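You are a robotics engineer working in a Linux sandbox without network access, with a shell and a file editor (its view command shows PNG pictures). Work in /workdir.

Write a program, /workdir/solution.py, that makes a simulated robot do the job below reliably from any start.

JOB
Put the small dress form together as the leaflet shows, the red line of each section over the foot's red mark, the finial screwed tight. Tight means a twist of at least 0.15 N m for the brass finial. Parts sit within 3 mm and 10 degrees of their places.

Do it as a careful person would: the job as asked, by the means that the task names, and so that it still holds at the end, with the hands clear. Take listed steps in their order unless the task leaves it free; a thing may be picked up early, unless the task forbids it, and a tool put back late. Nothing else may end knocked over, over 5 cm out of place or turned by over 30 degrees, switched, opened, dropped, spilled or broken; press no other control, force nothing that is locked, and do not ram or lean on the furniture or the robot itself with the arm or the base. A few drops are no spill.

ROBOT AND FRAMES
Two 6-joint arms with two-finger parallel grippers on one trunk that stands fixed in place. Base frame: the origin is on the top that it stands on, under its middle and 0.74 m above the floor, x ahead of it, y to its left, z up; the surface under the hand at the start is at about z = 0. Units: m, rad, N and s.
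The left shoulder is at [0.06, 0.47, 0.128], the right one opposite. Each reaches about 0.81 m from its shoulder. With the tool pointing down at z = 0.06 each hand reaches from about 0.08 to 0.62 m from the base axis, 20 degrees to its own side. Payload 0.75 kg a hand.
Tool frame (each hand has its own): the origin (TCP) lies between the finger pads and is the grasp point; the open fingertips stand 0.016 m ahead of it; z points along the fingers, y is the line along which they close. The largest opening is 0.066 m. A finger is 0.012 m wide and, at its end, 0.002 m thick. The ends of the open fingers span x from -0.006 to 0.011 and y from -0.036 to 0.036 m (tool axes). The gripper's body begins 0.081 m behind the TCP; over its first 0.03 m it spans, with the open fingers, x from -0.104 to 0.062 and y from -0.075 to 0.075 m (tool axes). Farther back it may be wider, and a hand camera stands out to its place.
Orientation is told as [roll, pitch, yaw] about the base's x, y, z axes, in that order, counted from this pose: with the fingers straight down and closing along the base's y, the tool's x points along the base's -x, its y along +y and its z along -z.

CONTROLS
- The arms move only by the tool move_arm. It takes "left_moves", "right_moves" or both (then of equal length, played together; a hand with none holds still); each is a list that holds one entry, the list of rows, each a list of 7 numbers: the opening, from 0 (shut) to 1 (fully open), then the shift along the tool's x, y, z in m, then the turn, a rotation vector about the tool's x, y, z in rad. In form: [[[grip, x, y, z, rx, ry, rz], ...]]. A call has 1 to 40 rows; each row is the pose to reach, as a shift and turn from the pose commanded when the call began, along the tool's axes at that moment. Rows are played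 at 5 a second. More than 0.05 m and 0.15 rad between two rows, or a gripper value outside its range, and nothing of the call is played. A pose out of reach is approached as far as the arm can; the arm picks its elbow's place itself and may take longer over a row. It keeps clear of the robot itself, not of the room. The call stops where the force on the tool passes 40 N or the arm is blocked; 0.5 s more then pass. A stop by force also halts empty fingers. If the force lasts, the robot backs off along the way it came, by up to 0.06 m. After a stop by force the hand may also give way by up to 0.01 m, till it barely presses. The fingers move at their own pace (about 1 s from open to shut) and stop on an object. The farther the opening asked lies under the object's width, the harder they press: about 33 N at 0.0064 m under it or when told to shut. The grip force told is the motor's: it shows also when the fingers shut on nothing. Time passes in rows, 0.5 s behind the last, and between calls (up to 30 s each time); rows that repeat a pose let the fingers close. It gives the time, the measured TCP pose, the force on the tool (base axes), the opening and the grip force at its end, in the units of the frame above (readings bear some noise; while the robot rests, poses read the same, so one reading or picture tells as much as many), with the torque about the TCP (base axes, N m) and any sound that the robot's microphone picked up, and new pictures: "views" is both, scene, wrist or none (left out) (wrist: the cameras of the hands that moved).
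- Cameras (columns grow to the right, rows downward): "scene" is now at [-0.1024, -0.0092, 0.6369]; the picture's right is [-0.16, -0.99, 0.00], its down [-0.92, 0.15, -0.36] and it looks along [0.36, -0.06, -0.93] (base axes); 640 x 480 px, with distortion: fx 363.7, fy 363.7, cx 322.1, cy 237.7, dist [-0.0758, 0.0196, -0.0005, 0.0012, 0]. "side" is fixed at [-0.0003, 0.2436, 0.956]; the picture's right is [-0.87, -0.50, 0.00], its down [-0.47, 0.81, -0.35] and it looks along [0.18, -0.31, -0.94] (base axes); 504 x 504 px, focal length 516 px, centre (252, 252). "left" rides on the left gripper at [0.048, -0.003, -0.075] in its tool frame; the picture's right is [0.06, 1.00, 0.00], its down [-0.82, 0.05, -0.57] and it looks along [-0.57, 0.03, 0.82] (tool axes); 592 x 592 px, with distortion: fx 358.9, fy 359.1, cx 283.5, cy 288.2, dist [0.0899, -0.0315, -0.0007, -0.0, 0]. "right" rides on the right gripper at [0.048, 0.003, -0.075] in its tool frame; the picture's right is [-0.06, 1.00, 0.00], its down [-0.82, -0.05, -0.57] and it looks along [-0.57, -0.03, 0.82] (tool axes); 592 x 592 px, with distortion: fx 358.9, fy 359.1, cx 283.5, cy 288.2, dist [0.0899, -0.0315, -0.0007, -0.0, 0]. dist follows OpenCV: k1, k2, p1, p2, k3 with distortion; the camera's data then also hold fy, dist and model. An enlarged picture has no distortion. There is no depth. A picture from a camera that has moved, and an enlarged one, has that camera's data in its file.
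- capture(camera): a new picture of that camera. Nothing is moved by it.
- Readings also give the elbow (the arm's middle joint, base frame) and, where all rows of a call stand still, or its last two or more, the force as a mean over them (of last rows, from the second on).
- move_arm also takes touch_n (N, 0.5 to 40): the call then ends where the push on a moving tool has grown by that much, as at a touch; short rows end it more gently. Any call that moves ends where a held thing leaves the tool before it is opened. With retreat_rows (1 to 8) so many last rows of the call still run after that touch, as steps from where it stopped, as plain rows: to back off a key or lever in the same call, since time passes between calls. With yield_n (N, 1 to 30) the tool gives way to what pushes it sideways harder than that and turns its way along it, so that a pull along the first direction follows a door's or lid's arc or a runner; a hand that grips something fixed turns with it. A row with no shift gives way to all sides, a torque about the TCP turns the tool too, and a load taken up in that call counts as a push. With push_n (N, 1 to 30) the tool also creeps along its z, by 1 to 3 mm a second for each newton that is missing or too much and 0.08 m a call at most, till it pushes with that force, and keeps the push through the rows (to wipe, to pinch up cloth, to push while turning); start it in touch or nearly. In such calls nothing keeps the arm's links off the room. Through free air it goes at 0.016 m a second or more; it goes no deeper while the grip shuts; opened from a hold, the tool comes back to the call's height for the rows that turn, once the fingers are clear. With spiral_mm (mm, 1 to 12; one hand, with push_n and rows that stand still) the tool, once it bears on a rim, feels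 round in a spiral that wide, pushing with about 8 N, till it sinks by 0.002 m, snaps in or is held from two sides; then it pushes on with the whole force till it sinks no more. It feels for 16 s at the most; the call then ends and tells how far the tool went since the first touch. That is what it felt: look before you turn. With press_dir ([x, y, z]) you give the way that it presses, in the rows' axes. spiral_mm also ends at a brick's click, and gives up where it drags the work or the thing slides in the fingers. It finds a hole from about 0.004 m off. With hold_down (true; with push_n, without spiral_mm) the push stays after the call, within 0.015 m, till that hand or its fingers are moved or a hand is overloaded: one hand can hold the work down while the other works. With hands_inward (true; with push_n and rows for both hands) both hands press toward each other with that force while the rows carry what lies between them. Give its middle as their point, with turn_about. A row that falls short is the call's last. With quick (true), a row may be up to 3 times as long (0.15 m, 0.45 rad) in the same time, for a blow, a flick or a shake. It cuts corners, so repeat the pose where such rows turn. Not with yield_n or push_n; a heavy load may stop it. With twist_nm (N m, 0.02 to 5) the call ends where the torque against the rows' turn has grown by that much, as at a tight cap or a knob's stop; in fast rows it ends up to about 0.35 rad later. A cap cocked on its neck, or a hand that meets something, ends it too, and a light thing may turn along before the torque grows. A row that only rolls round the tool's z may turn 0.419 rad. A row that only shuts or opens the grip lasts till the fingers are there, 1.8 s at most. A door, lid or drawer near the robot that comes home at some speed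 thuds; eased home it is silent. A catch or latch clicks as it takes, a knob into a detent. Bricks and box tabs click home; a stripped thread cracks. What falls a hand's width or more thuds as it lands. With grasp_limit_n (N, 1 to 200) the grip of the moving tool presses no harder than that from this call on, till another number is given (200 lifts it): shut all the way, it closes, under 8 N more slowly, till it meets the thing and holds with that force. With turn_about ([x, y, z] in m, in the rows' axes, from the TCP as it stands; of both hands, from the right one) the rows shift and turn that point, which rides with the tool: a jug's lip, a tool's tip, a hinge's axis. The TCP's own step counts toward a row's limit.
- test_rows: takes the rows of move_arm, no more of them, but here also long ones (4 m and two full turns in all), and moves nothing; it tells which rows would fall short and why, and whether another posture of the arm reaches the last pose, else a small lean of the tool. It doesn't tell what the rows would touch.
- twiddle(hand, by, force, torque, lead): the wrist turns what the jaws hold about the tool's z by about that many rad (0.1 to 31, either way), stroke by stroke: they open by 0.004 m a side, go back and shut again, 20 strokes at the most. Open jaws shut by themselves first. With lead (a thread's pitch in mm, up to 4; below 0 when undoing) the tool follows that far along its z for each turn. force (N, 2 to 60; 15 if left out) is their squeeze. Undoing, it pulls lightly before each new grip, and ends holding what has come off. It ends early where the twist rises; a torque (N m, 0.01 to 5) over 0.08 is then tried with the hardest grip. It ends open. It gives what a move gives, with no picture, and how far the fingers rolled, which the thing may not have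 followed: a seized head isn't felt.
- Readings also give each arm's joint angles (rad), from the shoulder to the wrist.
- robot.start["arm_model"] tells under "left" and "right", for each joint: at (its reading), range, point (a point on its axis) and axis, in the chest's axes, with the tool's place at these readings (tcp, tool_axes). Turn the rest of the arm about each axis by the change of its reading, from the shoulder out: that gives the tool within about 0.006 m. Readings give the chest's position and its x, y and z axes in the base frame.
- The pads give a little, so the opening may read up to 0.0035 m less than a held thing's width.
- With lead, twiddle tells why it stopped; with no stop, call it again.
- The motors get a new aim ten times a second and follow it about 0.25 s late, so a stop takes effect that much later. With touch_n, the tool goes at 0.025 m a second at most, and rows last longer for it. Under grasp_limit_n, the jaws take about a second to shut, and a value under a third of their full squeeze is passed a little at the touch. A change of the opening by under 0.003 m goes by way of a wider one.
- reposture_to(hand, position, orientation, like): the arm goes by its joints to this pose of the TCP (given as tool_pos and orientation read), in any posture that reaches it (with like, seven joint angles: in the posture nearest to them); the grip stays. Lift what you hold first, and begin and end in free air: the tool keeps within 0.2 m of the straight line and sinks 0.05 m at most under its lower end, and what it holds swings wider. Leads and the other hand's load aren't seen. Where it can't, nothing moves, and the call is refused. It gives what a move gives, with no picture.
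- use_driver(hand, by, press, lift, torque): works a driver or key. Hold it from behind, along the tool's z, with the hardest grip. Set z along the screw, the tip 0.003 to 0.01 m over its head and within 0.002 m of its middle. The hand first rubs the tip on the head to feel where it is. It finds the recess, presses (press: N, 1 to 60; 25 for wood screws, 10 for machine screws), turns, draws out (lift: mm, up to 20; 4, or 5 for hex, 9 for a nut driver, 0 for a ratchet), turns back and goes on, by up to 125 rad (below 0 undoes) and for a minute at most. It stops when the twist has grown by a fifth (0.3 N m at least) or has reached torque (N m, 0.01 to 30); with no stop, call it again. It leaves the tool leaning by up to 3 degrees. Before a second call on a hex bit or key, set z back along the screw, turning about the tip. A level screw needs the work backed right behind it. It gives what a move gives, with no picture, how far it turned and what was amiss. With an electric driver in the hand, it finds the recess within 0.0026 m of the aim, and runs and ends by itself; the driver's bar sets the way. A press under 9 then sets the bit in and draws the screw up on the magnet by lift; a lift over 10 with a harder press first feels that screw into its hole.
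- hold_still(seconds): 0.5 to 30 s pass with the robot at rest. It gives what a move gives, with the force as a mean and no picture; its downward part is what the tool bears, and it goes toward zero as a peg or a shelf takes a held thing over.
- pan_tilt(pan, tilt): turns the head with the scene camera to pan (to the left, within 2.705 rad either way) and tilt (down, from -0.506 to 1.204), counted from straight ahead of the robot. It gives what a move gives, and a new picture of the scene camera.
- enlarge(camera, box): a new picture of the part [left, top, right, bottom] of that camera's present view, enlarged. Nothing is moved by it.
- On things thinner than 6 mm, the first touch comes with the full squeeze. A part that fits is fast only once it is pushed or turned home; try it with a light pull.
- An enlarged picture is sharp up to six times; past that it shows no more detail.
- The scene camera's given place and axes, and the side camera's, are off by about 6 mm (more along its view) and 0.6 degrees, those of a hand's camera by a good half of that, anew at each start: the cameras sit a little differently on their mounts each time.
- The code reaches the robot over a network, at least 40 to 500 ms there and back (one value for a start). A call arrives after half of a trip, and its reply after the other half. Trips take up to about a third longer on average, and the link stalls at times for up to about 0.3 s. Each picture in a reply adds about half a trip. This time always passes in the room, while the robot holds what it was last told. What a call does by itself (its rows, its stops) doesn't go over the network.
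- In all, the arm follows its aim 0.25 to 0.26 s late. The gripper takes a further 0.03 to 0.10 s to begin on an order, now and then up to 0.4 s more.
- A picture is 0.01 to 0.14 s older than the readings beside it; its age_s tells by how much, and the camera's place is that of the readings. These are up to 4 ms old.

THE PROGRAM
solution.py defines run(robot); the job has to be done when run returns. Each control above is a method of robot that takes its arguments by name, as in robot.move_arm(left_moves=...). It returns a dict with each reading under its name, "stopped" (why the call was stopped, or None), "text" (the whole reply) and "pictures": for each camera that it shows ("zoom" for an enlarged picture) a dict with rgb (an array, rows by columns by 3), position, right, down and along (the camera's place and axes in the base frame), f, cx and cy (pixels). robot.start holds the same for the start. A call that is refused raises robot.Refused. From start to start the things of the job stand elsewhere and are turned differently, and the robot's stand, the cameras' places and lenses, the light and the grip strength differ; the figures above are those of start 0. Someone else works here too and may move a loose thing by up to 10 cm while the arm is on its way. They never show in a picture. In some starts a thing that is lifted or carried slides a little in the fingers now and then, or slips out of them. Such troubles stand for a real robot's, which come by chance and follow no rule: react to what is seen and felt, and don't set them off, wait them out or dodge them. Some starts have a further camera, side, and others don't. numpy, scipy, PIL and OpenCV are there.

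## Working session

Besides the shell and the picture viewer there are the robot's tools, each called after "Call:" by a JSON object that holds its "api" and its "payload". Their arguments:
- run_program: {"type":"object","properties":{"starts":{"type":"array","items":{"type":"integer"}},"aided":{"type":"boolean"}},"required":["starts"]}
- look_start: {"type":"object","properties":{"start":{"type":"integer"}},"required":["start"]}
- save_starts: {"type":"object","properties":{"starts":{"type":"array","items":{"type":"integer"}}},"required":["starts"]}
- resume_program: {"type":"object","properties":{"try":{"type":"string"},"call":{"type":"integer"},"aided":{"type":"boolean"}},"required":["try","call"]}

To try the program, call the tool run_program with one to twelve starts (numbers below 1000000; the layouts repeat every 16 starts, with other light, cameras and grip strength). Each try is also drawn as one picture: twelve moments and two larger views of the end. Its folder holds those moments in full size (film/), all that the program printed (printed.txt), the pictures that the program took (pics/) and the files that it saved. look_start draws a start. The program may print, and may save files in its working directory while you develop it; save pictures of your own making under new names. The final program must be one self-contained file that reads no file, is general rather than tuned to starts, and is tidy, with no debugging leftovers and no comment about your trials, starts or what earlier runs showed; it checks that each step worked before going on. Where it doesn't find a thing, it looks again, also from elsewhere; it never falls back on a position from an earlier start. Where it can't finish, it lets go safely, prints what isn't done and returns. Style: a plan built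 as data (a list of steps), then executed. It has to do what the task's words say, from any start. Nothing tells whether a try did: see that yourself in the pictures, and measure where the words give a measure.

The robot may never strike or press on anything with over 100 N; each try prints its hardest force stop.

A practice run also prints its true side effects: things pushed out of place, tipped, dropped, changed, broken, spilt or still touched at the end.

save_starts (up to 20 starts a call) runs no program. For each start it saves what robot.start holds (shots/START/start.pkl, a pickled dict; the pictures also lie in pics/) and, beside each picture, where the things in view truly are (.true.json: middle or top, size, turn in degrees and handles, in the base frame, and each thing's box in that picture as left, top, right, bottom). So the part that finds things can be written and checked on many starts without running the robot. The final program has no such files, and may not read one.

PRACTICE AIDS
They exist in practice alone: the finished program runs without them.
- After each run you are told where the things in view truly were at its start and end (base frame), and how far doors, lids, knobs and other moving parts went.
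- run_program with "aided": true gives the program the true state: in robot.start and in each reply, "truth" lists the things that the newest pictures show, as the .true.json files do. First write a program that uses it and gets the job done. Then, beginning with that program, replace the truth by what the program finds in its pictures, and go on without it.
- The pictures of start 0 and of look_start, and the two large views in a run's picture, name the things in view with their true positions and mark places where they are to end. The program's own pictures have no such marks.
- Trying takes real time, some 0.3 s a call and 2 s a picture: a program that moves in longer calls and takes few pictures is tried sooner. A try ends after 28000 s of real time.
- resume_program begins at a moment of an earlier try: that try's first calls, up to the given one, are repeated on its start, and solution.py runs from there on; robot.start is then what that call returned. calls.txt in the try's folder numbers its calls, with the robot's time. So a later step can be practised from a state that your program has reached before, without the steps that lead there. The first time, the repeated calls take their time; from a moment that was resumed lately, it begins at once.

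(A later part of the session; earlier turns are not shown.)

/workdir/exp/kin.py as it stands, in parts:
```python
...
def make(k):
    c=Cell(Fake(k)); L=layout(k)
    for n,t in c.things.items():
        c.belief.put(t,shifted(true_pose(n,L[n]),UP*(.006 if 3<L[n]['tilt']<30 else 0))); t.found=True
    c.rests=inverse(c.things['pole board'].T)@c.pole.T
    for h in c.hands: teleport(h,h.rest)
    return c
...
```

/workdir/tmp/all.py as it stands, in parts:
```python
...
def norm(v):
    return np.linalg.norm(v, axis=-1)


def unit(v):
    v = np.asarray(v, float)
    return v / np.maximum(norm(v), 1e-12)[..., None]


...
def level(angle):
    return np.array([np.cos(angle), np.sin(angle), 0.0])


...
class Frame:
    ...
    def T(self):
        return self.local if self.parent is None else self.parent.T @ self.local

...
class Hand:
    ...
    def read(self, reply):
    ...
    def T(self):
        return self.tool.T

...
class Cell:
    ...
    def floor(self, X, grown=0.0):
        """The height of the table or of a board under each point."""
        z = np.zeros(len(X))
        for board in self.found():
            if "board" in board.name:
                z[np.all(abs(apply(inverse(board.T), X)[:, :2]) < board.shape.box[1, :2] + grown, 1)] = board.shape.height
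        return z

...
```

```bash
cd /workdir && cat exp/wrap.py exp/replay.py exp/dev.py exp/kin.py
```

```text
# ================================================================ development only
import pickle, time, traceback, sys
_LOG = {'replies': [], 'lines': []}
_T0 = time.time()
_TN={'foot':'iron foot','pole':'square pole','column':'wooden column','hip':'hip section','waist':'waist section','bust':'bust section','neck':'neck piece','plate':'neck plate','finial':'brass finial'}
def note(*a):
    _LOG['lines'].append('%3d ' % len(_LOG['replies']) + ' '.join(str(x) for x in a))
def _strip(r):
    return {k: ({c: {a: b for a, b in p.items() if a != 'rgb'} for c, p in v.items()} if k == 'pictures' else v) for k, v in r.items()}
def _f(v, s=1000, d=1): return '(' + ' '.join('%.*f' % (d, x * s) for x in np.ravel(v)) + ')'
def _tw(t): return _f(t[:3]) + _f(t[3:], 57.3)
class Recorder:
    def __init__(s, robot):
        s._r, s.start, s.Refused = robot, robot.start, robot.Refused
        _LOG['start'] = _strip(robot.start)
    def __getattr__(s, name):
        def call(**k):
            try: r = getattr(s._r, name)(**k)
            except s.Refused as e:
                _LOG['replies'].append((name, k, {'refused': str(e)})); note(name, 'REFUSED', e); raise
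            _LOG['replies'].append((name, k, _strip(r)))
            if r.get('stopped'): note(name, 'STOPPED', r['stopped'])
            if 'sound' in r.get('text', '').lower(): note('SOUND', [l for l in r['text'].split('\n') if 'sound' in l.lower()])
            return r
        return call
def _spy(cls, name, before=None, after=None):
    f = getattr(cls, name)
    def g(*a, **k):
        c = before(*a, **k) if before else None
        r = f(*a, **k)
        if after: after(c, r, *a, **k)
        return r
    setattr(cls, name, g)
_last = {}
def _fit_after(c, r, *a, **k): _last.setdefault('fits', []).append(r)
_spy(View, 'fit', after=_fit_after)
def _sight_before(cell, view, thing, *a, **k):
    _last['fits'] = []; return inverse(view.camera.T) @ thing.T, cell.belief.doubt(thing, view.camera, thing.shape.middle)
def _sight_after(c, r, cell, view, thing, *a, **k):
    if _last['fits']:
        b = max(_last['fits'], key=lambda s: s.share); M = pose(None, thing.shape.middle)
        note('   see', 'scene' if view.camera is cell.scene else 'hand', thing.name, r, '%.2f n%d d%.1f' % (b.share, b.count, c[1] * 1000), _tw(twist_between(view.camera.T @ c[0] @ M, (thing.T if r else b.T) @ M)))
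_spy(Cell, 'sight', _sight_before, _sight_after)
_spy(Cell, 'find', after=lambda c, r, cell, view, t: note('  find', t.name, t.found, _f(t.middle, d=0), 'tilt %.0f' % (angle_between(t.T[:3, 2], UP) / DEG)))
_spy(Cell, 'best_candidate', after=lambda c, r, cell, view, t: note('   cand', t.name, '%.2f' % r[0]))
def _follow_after(c, r, hand, lines, *a, **k):
    note('  move', hand.side, len(lines), 'to', _f(hand.T[:3, 3], d=0), 'err', _tw(twist_between(hand.shoulder.T @ tool_pose(lines[-1][-1]) @ hand.tool.local, hand.T)), 'F', _f(_LOG['replies'][-1][2][hand.side + '_ft_force'], 1, 0))
_spy(Hand, 'follow', after=_follow_after)
_spy(Hand, 'open_to', after=lambda c, r, hand, w: note('  grip', hand.side, '%.1f -> %.1f' % (w * 1000, hand.width * 1000)))
_spy(Chooser, 'choose', after=lambda c, r, ch, *a, **k: note(' choose', ch.thing.name, r[0].hand.side, 'angle %.0f' % (np.degrees(np.arccos(-r[0].grasp[2, 2])) * np.sign(1e-9 - r[0].grasp[2, 0])), _f(r[0].grasp[:3, 3]), 'direct' if r[1] is None else _f(r[1][:3, 3], d=0)))
for _c in (Worker, Builder):
    for _n in list(vars(_c)):
        if callable(vars(_c)[_n]) and _n not in ('__init__', 'travel', 'viewpoints', 'goals', 'rise', 'stack', 'loosen_stand', 'seated', 'view_from', 'withdraw') and not isinstance(vars(_c)[_n], (staticmethod, type)):
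            _spy(_c, _n, before=lambda self, *a, _n=_n, **k: (_last.update(builder=self), note(_n.upper(), *[getattr(x, 'name', getattr(x, 'side', getattr(x, 'part', ''))) for x in a], '%.0fs' % (time.time() - _T0))))
_init = Trouble.__init__
Trouble.__init__ = lambda self, *a: (note('TROUBLE', *a), _init(self, *a))[1]
_run = run
def run(robot):
    try: _run(Recorder(robot))
    except Exception as e:
        note(traceback.format_exc()); print('EXC', repr(e)[:300])
        if (type(robot).__name__ == 'Replay'): raise
    finally:
        if not (type(robot).__name__ == 'Replay'):
            open('notes.txt', 'w').write('\n'.join(_LOG['lines']) + '\n'); pickle.dump(_LOG, open('log.pkl', 'wb'))
            print('calls', len(_LOG['replies']), 'real %.0fs' % (time.time() - _T0), 'cpu %.0fs' % time.process_time(), 'troubles', sum('TROUBLE' in l for l in _LOG['lines']))
# usage: R=replay('runs/xxx',stop=N)  -> runs the present source on the logged replies up to call N; builder in _last['builder']
import sys,glob,json,pickle,os; sys.path.insert(0,'/workdir')
_src=''.join(open(f).read() for f in sorted(glob.glob('/workdir/src/*.py')))
if os.environ.get('OLD'): _src=open(os.environ['OLD']+'/solution.py').read()
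else: _src+=(open(os.environ['EXTRA']).read() if os.environ.get('EXTRA') else '')+open('/workdir/exp/wrap.py').read()
open('/workdir/tmp/all.py','w').write(_src); exec(compile(_src,'/workdir/tmp/all.py','exec'))
exec('from tools_m'+open('/workdir/exp/dev.py').read().split('from tools_m')[1])
class Stop(BaseException): pass
class Replay:
    class Refused(Exception): pass
    def __init__(s,d,stop):
        s.d,s.stop,s.n=d,stop,0; s.log=pickle.load(open(d+'/log.pkl','rb')); s.start=s.fill(s.log['start'],0)
    def fill(s,r,n):
        for c,p in r.get('pictures',{}).items(): p['rgb']=cv2.imread('%s/pics/%03d_%s.png'%(s.d,n,c))[:,:,::-1].copy()
        return r
    def __getattr__(s,name):
        def call(**k):
            if s.n>=min(s.stop,len(s.log['replies'])): raise Stop
            nm,kk,r=s.log['replies'][s.n]; s.n+=1
            if nm!=name or k.keys()!=kk.keys(): print('DIVERGED at',s.n,nm,name); raise Stop
            if 'refused' in r: s.skipped=s.__dict__.get('skipped',0)+1; raise s.Refused(r['refused'])
            return s.fill(r,s.n-s.__dict__.get('skipped',0))
        return call
VIEWS=[]
_spy(View,'__init__',after=lambda c,r,v,*a:(VIEWS.append(v),VIEWS.__delitem__(slice(0,-4))))
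def replay(d,stop=10**6):
    try: run(Replay(d,stop))
    except Stop: pass
    return _last['builder']
def overlay(b,view,s=1):
    c=b.cell; im=None
    for t in c.found(): im=draw(view,[(t.shape,t.T)],c.hiders(view,t),s,im=im)
    return im
import sys,glob,json,pickle,time; sys.path.insert(0,'/workdir')
exec(compile(''.join(open(f).read() for f in sorted(glob.glob('/workdir/src/*.py'))),'/workdir/tmp/all.py','exec'))
open('/workdir/tmp/all.py','w').write(''.join(open(f).read() for f in sorted(glob.glob('/workdir/src/*.py'))))
from tools_m import montage
np.set_printoptions(precision=3,suppress=True,linewidth=200)
TN={'foot':'iron foot','pole':'square pole','column':'wooden column','hip':'hip section','waist':'waist section','bust':'bust section','neck':'neck piece','plate':'neck plate','finial':'brass finial','section board':'section board','pole board':'pole board','leaflet':'dress form leaflet'}
def loadpic(f):
    p=json.load(open(f[:-4]+'.json')); p={k:(np.array(v) if isinstance(v,list) else v) for k,v in p.items()}
    p['rgb']=cv2.imread(f)[:,:,::-1].copy(); return p
def layout(k):
    T={}
    for f in glob.glob(f'/workdir/shots/{k%16}/pics/*.true.json'):
        for t in json.load(open(f))['things']: T[t['name']]=t
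    return {n:T[TN[n]] for n in TN}
def true_pose(n,t):
    shape=SHAPES[n]
    if n=='pole': R=about_z(t['yaw']*DEG)@turn([np.pi/2,0,0]); return pose(R,np.array(t['centre'])-R@[0,0,.1365])
    R=about_z(t['yaw']*DEG); p=np.array(t['centre'])-R@(shape.middle*[1,1,0])*(n!='leaflet'); p[2]=t['foot_top_z'][0]; return pose(R,p)
def draw(view,items,hiders=(),s=1,gamma=.8,im=None):
    if im is None:
        im=(255*(view.rgb[:,:,::-1]/255.)**gamma).astype(np.uint8)
        if s!=1: im=cv2.resize(im,None,fx=s,fy=s,interpolation=cv2.INTER_CUBIC)
    for shape,T in items:
        t=view.trace(shape,T,[h for h in hiders if h[0] is not shape])
        if len(t):
            X,px,nr=view.lay(T,t); o,c=view.edges_across(px,nr,3); ok=((abs(o)<1.5)*c).max(1)>.2
            for p,k in zip(px,ok): cv2.circle(im,tuple(np.round(((p+.5)*s-.5)*8).astype(int).tolist()),6,(0,255,0) if k else (255,0,255),-1,cv2.LINE_AA,3)
    return im
# planner on the true layouts, without a robot
exec(open('exp/dev.py').read())
class Fake:
    class Refused(Exception): pass
    def __init__(s,k): s.start=pickle.load(open(f'shots/{k%16}/start.pkl','rb'))
def teleport(h,T):
    h.linkage.read=h.joints(T); h.linkage.nudge(0)
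def make(k):
    c=Cell(Fake(k)); L=layout(k)
    for n,t in c.things.items():
        c.belief.put(t,shifted(true_pose(n,L[n]),UP*(.006 if 3<L[n]['tilt']<30 else 0))); t.found=True
    c.rests=inverse(c.things['pole board'].T)@c.pole.T
    for h in c.hands: teleport(h,h.rest)
    return c
SEATS=dict(column=34,hip=70,waist=120,bust=162,neck=233,plate=253,finial=262)
def goals_of(c,n):
    if n=='pole': return [c.foot.T@pose(about_z(k*np.pi/2),UP*.01) for k in range(4)],.055
    ks=range(1 if n in('hip','waist','bust') else 4)
    return [c.pole.T@pose(about_z(k*np.pi/2),UP*SEATS[n]*MM) for k in ks],.2723-SEATS[n]*MM+(.012 if n=='finial' else .022)
def desc(h): return '%s a%d'%(h.hand.side[0],np.round(np.degrees(np.arccos(-h.grasp[2,2]))*np.sign(-h.grasp[2,0]+1e-9)))
if __name__=='__main__':
  for k in range(int(sys.argv[1]),int(sys.argv[2])):
    c=make(k); out=[]
    for n in ['pole',*SEATS]:
        if n=='finial':
            h=min(c.hands,key=lambda h:norm((h.base-c.pole.T)[:2,3])); d=(h.base-c.pole.T)[:3,3]*[1,1,0]; d=unit(d)*max(0,norm(d)-.45)
            for m in ['foot','pole',*SEATS][:-1]: c.belief.put(c.things[m],shifted(c.things[m].T,d))
        t=c.things[n]; t0=time.time(); goals,rise=goals_of(c,n); s=n[:3]+':'
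        try:
            for it in range(3):
                ch=Chooser(c,t); hold,S=ch.choose(goals,rise,n=='finial'); s+=desc(hold)+' '
                if S is None: break
                s+='>(%d,%d) '%tuple(S[:2,3]*1000); c.belief.put(t,S)
        except Trouble as e: s+='X'+str(e)[17:22]+' '
        c.belief.put(t,goals[0]); out.append(s+'%.0fs'%(time.time()-t0))
    print(k,' | '.join(out),flush=True)
```

View /workdir/start0/pics/000_scene.png

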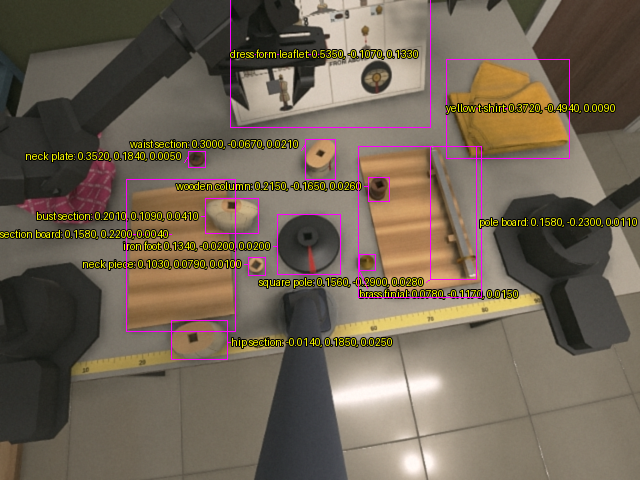

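```bash
cd /workdir && grep -v "   see" runs/009_start11/notes.txt | cut -c1-150 | head -150; ls runs/009_start11 runs/009_start11/film
```

```text
  0 CLEAR_VIEW 0s
  2   move left 1 to (330 471 277) err (0.6 0.8 -0.9)(-0.0 -0.1 0.0) F (1 1 1)
  4   move right 1 to (331 -470 276) err (1.1 -0.3 -1.6)(0.0 0.2 -0.2) F (0 -1 -0)
  4 SURVEY 8s
 11    cand foot 0.86
 11   find foot True (180 -19 16) tilt 0
 11    cand pole 0.73
 11   find pole True (153 -337 25) tilt 90
 11    cand bust 0.90
 11   find bust True (155 153 36) tilt 0
 11    cand hip 0.89
 11   find hip True (314 -37 25) tilt 0
 11    cand waist 0.87
 11   find waist True (31 123 21) tilt 0
 11    cand plate 0.85
 12    cand plate 0.90
 12   find plate True (302 226 5) tilt 0
 12    cand column 0.74
 13    cand column 0.63
 13   find column True (22 -182 18) tilt 0
 13    cand finial 0.87
 14    cand finial 0.78
 14   find finial True (174 -138 15) tilt 0
 14    cand neck 0.89
 15    cand neck 0.97
 15   find neck True (327 -210 10) tilt 0
 15    cand section board 0.71
 15   find section board True (171 187 1) tilt 1
 15    cand pole board 0.83
 15   find pole board True (164 -280 3) tilt 0
 15    cand leaflet 0.97
 15   find leaflet True (476 -183 134) tilt 0
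 15 CALIBRATE left 60s
 16   move left 1 to (145 106 204) err (-0.5 -0.9 0.8)(-0.1 0.1 0.3) F (0 0 -1)
 18   move left 1 to (291 126 110) err (0.4 -0.9 1.4)(0.0 -0.2 -0.1) F (-0 -0 1)
 21   move left 1 to (161 -50 163) err (-0.9 -1.1 -1.9)(0.0 -0.0 -0.0) F (-0 -2 1)
 23   move left 2 to (-34 240 93) err (0.5 0.0 -0.3)(0.1 0.1 -0.2) F (-1 -1 -0)
 25   move left 1 to (315 314 126) err (-1.2 0.7 -1.2)(0.2 0.2 0.2) F (0 -0 0)
 27   move left 1 to (330 470 278) err (0.5 0.2 0.1)(0.2 0.1 -0.0) F (1 0 2)
 27 CALIBRATE right 115s
 28   move right 1 to (140 -153 204) err (-0.1 -0.3 0.6)(0.0 0.1 -0.2) F (0 2 0)
 30   move right 1 to (205 -466 103) err (0.5 0.0 1.0)(-0.3 -0.2 0.2) F (-0 0 -1)
 33   move right 1 to (119 43 141) err (-1.2 0.1 3.0)(0.2 -0.0 0.2) F (-1 -2 -0)
 35   move right 2 to (-35 -305 90) err (0.1 0.9 -0.6)(0.0 0.0 0.4) F (0 1 -1)
 37   move right 1 to (199 -138 162) err (-1.0 -1.3 -1.0)(-0.2 0.1 -0.1) F (-0 -1 -1)
 39   move right 1 to (331 -471 277) err (1.0 -1.0 -1.1)(0.0 -0.1 -0.2) F (0 -1 -0)
 39 FIT_PART pole 168s
 39 FETCH pole 168s
 39 CHECK_TABLE 168s
 41 CONFIRM_FRONT pole 171s
 41  choose pole right angle 68 (0.0 2.8 131.1) direct
 41 PICK  pole  171s
 41 APPROACH  pole 171s
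 42   grip right 30.0 -> 30.0
 43   move right 1 to (169 -342 83) err (-0.9 1.2 0.4)(-0.2 0.1 0.3) F (-1 1 -1)
 45   move right 1 to (171 -343 83) err (1.1 -0.4 0.3)(0.0 -0.4 0.1) F (0 1 0)
 46   move right 1 to (148 -345 32) err (-1.6 -1.0 -0.5)(0.1 0.1 0.1) F (-1 -0 -0)
 47   move right 1 to (150 -343 32) err (0.5 0.4 -0.1)(-0.0 0.1 -0.0) F (-0 0 -2)
 48   grip right 0.0 -> 11.2
 49   move right 1 to (150 -343 72) err (-0.5 -0.2 -0.4)(-0.1 -0.2 -0.0) F (-0 -0 -2)
 49 CHECK_HOLD right 191s
 50 SLIDE_ON right pole 193s
 50 BRING_OVER right pole 193s
 51   move right 2 to (183 -28 187) err (0.1 -1.5 -0.9)(-0.2 -0.2 0.1) F (-1 -1 -1)
 51 LINE_UP right pole 203s
 51 CHECK_HOLD right 203s
 54   move right 1 to (183 -26 175) err (-0.4 -0.3 -1.7)(-0.1 0.1 0.1) F (1 -0 -1)
 55   move right 1 to (184 -25 178) err (1.3 1.2 1.2)(0.2 -0.2 -0.0) F (-0 -0 -1)
 55 LINE_UP right pole 211s
 55 CHECK_HOLD right 211s
 57   move right 1 to (183 -25 174) err (0.4 0.6 1.8)(0.2 -0.2 -0.1) F (-1 -0 -2)
 58   move right 1 to (183 -26 169) err (0.2 -0.3 -3.2)(-0.5 0.2 0.0) F (-2 -1 -2)
 59   move right 1 to (183 -25 170) err (0.4 0.4 -1.9)(-0.1 0.1 0.2) F (0 1 -1)
 60   move right 1 to (183 -25 171) err (0.2 0.7 -1.6)(-0.1 0.4 -0.1) F (1 0 -2)
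 61   move right 1 to (183 -26 171) err (-0.1 0.2 -1.2)(0.2 0.2 0.1) F (1 1 -1)
 62   move right 1 to (182 -26 150) err (-0.7 -0.4 1.5)(0.2 -0.1 0.3) F (-2 -1 -2)
 62 LINE_UP right pole 225s
 62 CHECK_HOLD right 225s
 64   move right 1 to (183 -27 140) err (0.4 -1.3 1.8)(0.2 -0.2 0.3) F (2 2 -0)
 64 LET_GO right foot 231s
 65   grip right 29.2 -> 29.3
 66   move right 1 to (230 -51 161) err (1.8 -0.9 0.6)(0.2 0.1 -0.1) F (0 1 -0)
 68   move right 1 to (331 -470 278) err (0.7 -0.2 0.5)(-0.1 0.1 -0.3) F (-0 -1 0)
 68 FIT_PART column 242s
 68 FETCH column 242s
 68 CHECK_TABLE 242s
 70 CONFIRM_FRONT column 245s
 70  choose column right angle -15 (-0.3 1.0 22.9) (80 -160 0)
 70 PICK  column  251s
 70 APPROACH  column 251s
 71   grip right 50.0 -> 50.2
 73   move right 2 to (3 -175 76) err (0.8 -1.5 -0.0)(-0.1 0.0 0.0) F (-0 -2 0)
 75   move right 1 to (2 -174 75) err (-0.8 0.1 -1.0)(-0.2 0.1 0.2) F (0 2 -0)
 76   move right 1 to (14 -182 24) err (-0.1 1.6 1.1)(0.1 0.1 -0.2) F (0 1 -0)
 77   move right 1 to (13 -183 23) err (-0.9 0.1 -0.1)(0.2 0.1 -0.2) F (-1 -0 -1)
 78   move right 1 to (14 -183 23) err (-0.1 0.0 0.1)(-0.1 -0.0 0.1) F (-0 0 -2)
 79   grip right 0.0 -> 30.6
 80   move right 1 to (13 -184 62) err (-0.1 0.2 -1.4)(0.0 -0.1 -0.1) F (0 -1 -1)
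 80 CHECK_HOLD right 282s
 81 SET_DOWN right  284s
 82   move right 1 to (82 -160 60) err (0.7 -0.4 0.3)(-0.1 -0.0 0.0) F (-0 0 -0)
 82 CHECK_HOLD right 292s
 84   move right 1 to (81 -159 24) err (-0.2 0.2 -0.1)(0.2 0.0 0.2) F (1 1 -1)
 85   move right 1 to (81 -159 19) err (-0.3 -0.3 0.0)(0.0 -0.0 -0.4) F (1 0 -1)
 85 LET_GO right 300s
 86   grip right 48.6 -> 48.6
 87   move right 1 to (72 -165 73) err (-0.8 -1.1 -0.4)(-0.1 0.1 0.2) F (-0 -1 -1)
 89   move right 1 to (330 -470 279) err (-0.0 -0.2 1.1)(0.1 -0.3 -0.2) F (-0 -0 -2)
 89 CHECK_TABLE 313s
 91 CONFIRM_FRONT column 316s
 91  choose column right angle 56 (-0.9 -3.2 21.2) direct
 91 PICK  column  319s
 91 APPROACH  column 319s
 92   grip right 50.0 -> 49.7
 93   move right 2 to (30 -159 53) err (0.4 -0.7 1.0)(0.0 -0.1 -0.0) F (-0 0 -0)
 95   move right 1 to (30 -158 51) err (0.3 0.7 -0.0)(-0.1 -0.2 -0.3) F (0 -2 0)
 96   move right 1 to (74 -158 21) err (-1.4 1.3 0.3)(0.3 -0.0 -0.0) F (-1 2 -0)
 97   move right 1 to (75 -160 19) err (0.3 -0.7 -1.0)(-0.0 -0.1 -0.1) F (-1 -0 -1)
 98   move right 1 to (75 -159 20) err (-0.2 0.2 -0.5)(-0.2 0.0 -0.1) F (-1 0 -0)
 99   grip right 0.0 -> 30.3
100   move right 1 to (74 -160 58) err (-0.9 -1.0 -2.0)(-0.4 0.1 -0.1) F (-1 2 -1)
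100 CHECK_HOLD right 342s
101 SLIDE_ON right column 343s
101 BRING_OVER right column 343s
103 move_arm STOPPED stopped in row 12 (right hand): the held thing left the tool; the commanded pose is now the measured one
103 TROUBLE the right hand was stopped in row 12 (right hand): the held thing left the tool; the commanded pose is now the measured one
103 Traceback (most recent call last):
  File "solution.py", line 1833, in run
    try: _run(Recorder(robot))
         ~~~~^^^^^^^^^^^^^^^^^
  File "solution.py", line 1772, in run
    builder.fit_part(joint)
    ~~~~~~~~~~~~~~~~^^^^^^^
  File "solution.py", line 1804, in g
    r = f(*a, **k)
  File "solution.py", line 1753, in fit_part
    self.slide_on(hand, joint)
    ~~~~~~~~~~~~~^^^^^^^^^^^^^
  File "solution.py", line 1804, in g
    r = f(*a, **k)
  File "solution.py", line 1725, in slide_on
    tool_at = self.bring_over(hand, joint)
  File "solution.py", line 1804, in g
    r = f(*a, **k)
  File "solution.py", line 1716, in bring_over
    self.travel(hand, tool_at(rise))
    ~~~~~~~~~~~^^^^^^^^^^^^^^^^^^^^^
  File "solution.py", line 1512, in travel
    hand.follow(Room(self.cell, hand).route(goal, hand.width, hand.held, margin))
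    ~~~~~~~~~~~^^^^^^^^^^^^^^^^^^^^^^^^^^^^^^^^^^^^^^^^^^^^^^^^^^^^^^^^^^^^^^^^^^
runs/009_start11:
calls.txt
film
film.png
log.pkl
notes.txt
pics
printed.txt
solution.py

runs/009_start11/film:
00_0s.png
01_26s.png
02_47s.png
03_72s.png
04_83s.png
05_108s.png
06_125s.png
07_151s.png
08_169s.png
09_208s.png
10_235s.png
11_270s.png
```

```bash
cd /workdir && export LC_ALL=C OMP_NUM_THREADS=1 && cat > exp/k3.py <<'E'
exec(open('exp/kin.py').read().split("if __name__")[0])
for k in range(16):
    c=make(k); f=c.foot.T[:3,3]
    ds=[norm((h.base[:3,3]-f)[:2]) for h in c.hands]
    ring=np.array([level(a) for a in np.arange(72)*np.pi/36])
    out=[]
    for h in c.hands:
        d=unit((h.base[:3,3]-f)*[1,1,0]); free=0
        while free<.1 and c.floor(f+d*free+ring*.058).max()==0: free+=.002
        out.append(free)
    print(k,(f[:2]*1000).round(),'dist L,R',(np.array(ds)*1000).round(),'free L,R',(np.array(out)*1000).round(),'shoulder',c.hands[0].base[:3,3].round(3))
E
python exp/k3.py; python - <<'E'
import pickle
s=pickle.load(open('/workdir/shots/0/start.pkl','rb'))
print(s['arm_model']['right'])
E
cat shots/0/pics/000_scene.true.json | head -c 2500
```

```text
0 [134. -20.] dist L,R [495. 456.] free L,R [88. 68.] shoulder [0.06  0.47  0.128]
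1 [190. -76.] dist L,R [561. 415.] free L,R [100.  60.] shoulder [0.06  0.47  0.128]
2 [238.  32.] dist L,R [473. 533.] free L,R [ 46. 100.] shoulder [0.06  0.47  0.128]
3 [154.  11.] dist L,R [468. 490.] free L,R [ 80. 100.] shoulder [0.06  0.47  0.128]
4 [166. -35.] dist L,R [516. 448.] free L,R [100.  48.] shoulder [0.06  0.47  0.128]
5 [139. -35.] dist L,R [511. 442.] free L,R [92. 70.] shoulder [0.06  0.47  0.128]
6 [155.  12.] dist L,R [468. 491.] free L,R [100.  64.] shoulder [0.06  0.47  0.128]
7 [190.   4.] dist L,R [484. 492.] free L,R [ 66. 100.] shoulder [0.06  0.47  0.128]
8 [188. -60.] dist L,R [545. 429.] free L,R [82. 78.] shoulder [0.06  0.47  0.128]
9 [193.   3.] dist L,R [486. 491.] free L,R [100.  42.] shoulder [0.06  0.47  0.128]
10 [260. -44.] dist L,R [552. 470.] free L,R [100.  44.] shoulder [0.06  0.47  0.128]
11 [181. -22.] dist L,R [507. 464.] free L,R [ 58. 100.] shoulder [0.06  0.47  0.128]
12 [241. -36.] dist L,R [537. 470.] free L,R [ 60. 100.] shoulder [0.06  0.47  0.128]
13 [142. -14.] dist L,R [491. 463.] free L,R [ 84. 100.] shoulder [0.06  0.47  0.128]
14 [238. -20.] dist L,R [521. 484.] free L,R [88. 88.] shoulder [0.06  0.47  0.128]
15 [232.  35.] dist L,R [468. 534.] free L,R [ 36. 100.] shoulder [0.06  0.47  0.128]
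{'at': [0.38327, 0.06894, 0.0, 1.40778, -0.0014, 1.67813, 0.38153], 'range': [[-3.05433, 3.05433], [-1.81514, 1.22173], [0.0, 0.0], [0.03491, 3.10669], [-3.05433, 3.05433], [-1.8326, 2.19911], [-3.05433, 3.05433]], 'point': [[0.06, -0.47, -0.048], [0.06, -0.47, 0.0], [0.06, -0.47, 0.0], [0.1343, -0.4401, 0.2952], [0.3189, -0.3656, 0.314], [0.4113, -0.3284, 0.3234], [0.41, -0.329, 0.2187]], 'axis': [[0.0, 0.0, 1.0], [-0.374, 0.9274, 0.0], [0.0, 0.0, 0.0], [-0.374, 0.9274, 0.0], [0.9233, 0.3723, 0.094], [-0.3739, 0.9275, -0.0013], [-0.0118, -0.0062, -0.9999]], 'slides': [False, False, False, False, False, False, False], 'tcp': [0.409, -0.3296, 0.1237], 'tool_axes': [[-0.9999, -0.0008, 0.011], [-0.0008, 1.0, -0.0062], [-0.011, -0.0062, -0.9999]]}
{"time_s": 0.0, "things": [{"name": "iron foot", "centre": [0.134, -0.02, 0.02], "size": [0.116, 0.116, 0.04], "yaw": -90.0, "tilt": 0, "foot_top_z": [0.0, 0.04], "box": [277, 214, 340, 274]}, {"name": "square pole", "centre": [0.156, -0.29, 0.028], "size": [0.034, 0.034, 0.273], "yaw": 90.0, "tilt": 90, "foot_top_z": [0.011, 0.045], "box": [430, 146, 476, 279]}, {"name": "wooden column", "centre": [0.215, -0.165, 0.026], "size": [0.032, 0.032, 0.036], "yaw": -78.0, "tilt": 0, "foot_top_z": [0.008, 0.044], "box": [368, 177, 389, 201]}, {"name": "hip section", "centre": [-0.014, 0.185, 0.025], "size": [0.086, 0.055, 0.05], "yaw": 97.0, "tilt": 0, "foot_top_z": [0.0, 0.05], "box": [171, 320, 227, 359]}, {"name": "waist section", "centre": [0.3, -0.067, 0.021], "size": [0.07, 0.048, 0.042], "yaw": -41.0, "tilt": 0, "foot_top_z": [0.0, 0.042], "box": [305, 139, 335, 179]}, {"name": "bust section", "centre": [0.201, 0.109, 0.041], "size": [0.091, 0.054, 0.071], "yaw": 83.0, "tilt": 11, "foot_top_z": [-0.003, 0.085], "box": [205, 198, 258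, 233]}, {"name": "neck piece", "centre": [0.103, 0.079, 0.01], "size": [0.027, 0.026, 0.02], "yaw": 48.0, "tilt": 0, "foot_top_z": [0.0, 0.02], "box": [248, 257, 265, 275]}, {"name": "neck plate", "centre": [0.352, 0.184, 0.005], "size": [0.032, 0.032, 0.009], "yaw": 153.0, "tilt": 0, "foot_top_z": [0.0, 0.009], "box": [188, 151, 205, 167]}, {"name": "brass finial", "centre": [0.078, -0.117, 0.015], "size": [0.027, 0.027, 0.03], "yaw": -121.0, "tilt": 0, "foot_top_z": [0.0, 0.03], "box": [359, 254, 375, 270]}, {"name": "dress form leaflet", "centre": [0.535, -0.107, 0.133], "size": [0.42, 0.193, 0.265], "yaw": -85.0, "tilt": 0, "foot_top_z": [0.0, 0.265], "box": [230, -15, 430, 127]}, {"name": "yellow t-shirt", "centre": [0.372, -0.494, 0.009], "corners": [[0.272, -0.373, 0.002], [0.275, -0.592, 0.011], [0.474, -0.578, 0.006], [0.438, -0.373, 0.002]], "top_z": 0.026, "own_corners": [[0.438, -0.373, 0.002], [0.431, -0.375, 0.016], [0.509, -0.475, 0.009], [0.518, -0.485, 0.01]], "lies_open": 0.32, "neck": [0.276, -0.397, 0.023], "box": [446, 59, 569, 158]}, {"name": "section board", "centre": [0.158, 0.22, 0.004], "size": [0.19, 0.27, 0.008], "yaw": -90.0, "tilt": 0, "foot_top_z": [0.0, 0.008], "box": [126, 179, 235, 331]}, {"name": "pole board", "centre": [0.158, -0.23, 0.011], "size": [0.17, 0.29, 0.022], "yaw": -90.0, "tilt": 0, "foot_top_z": [0.0, 0.022], "box": [358, 146, 481, 297]}]}
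```

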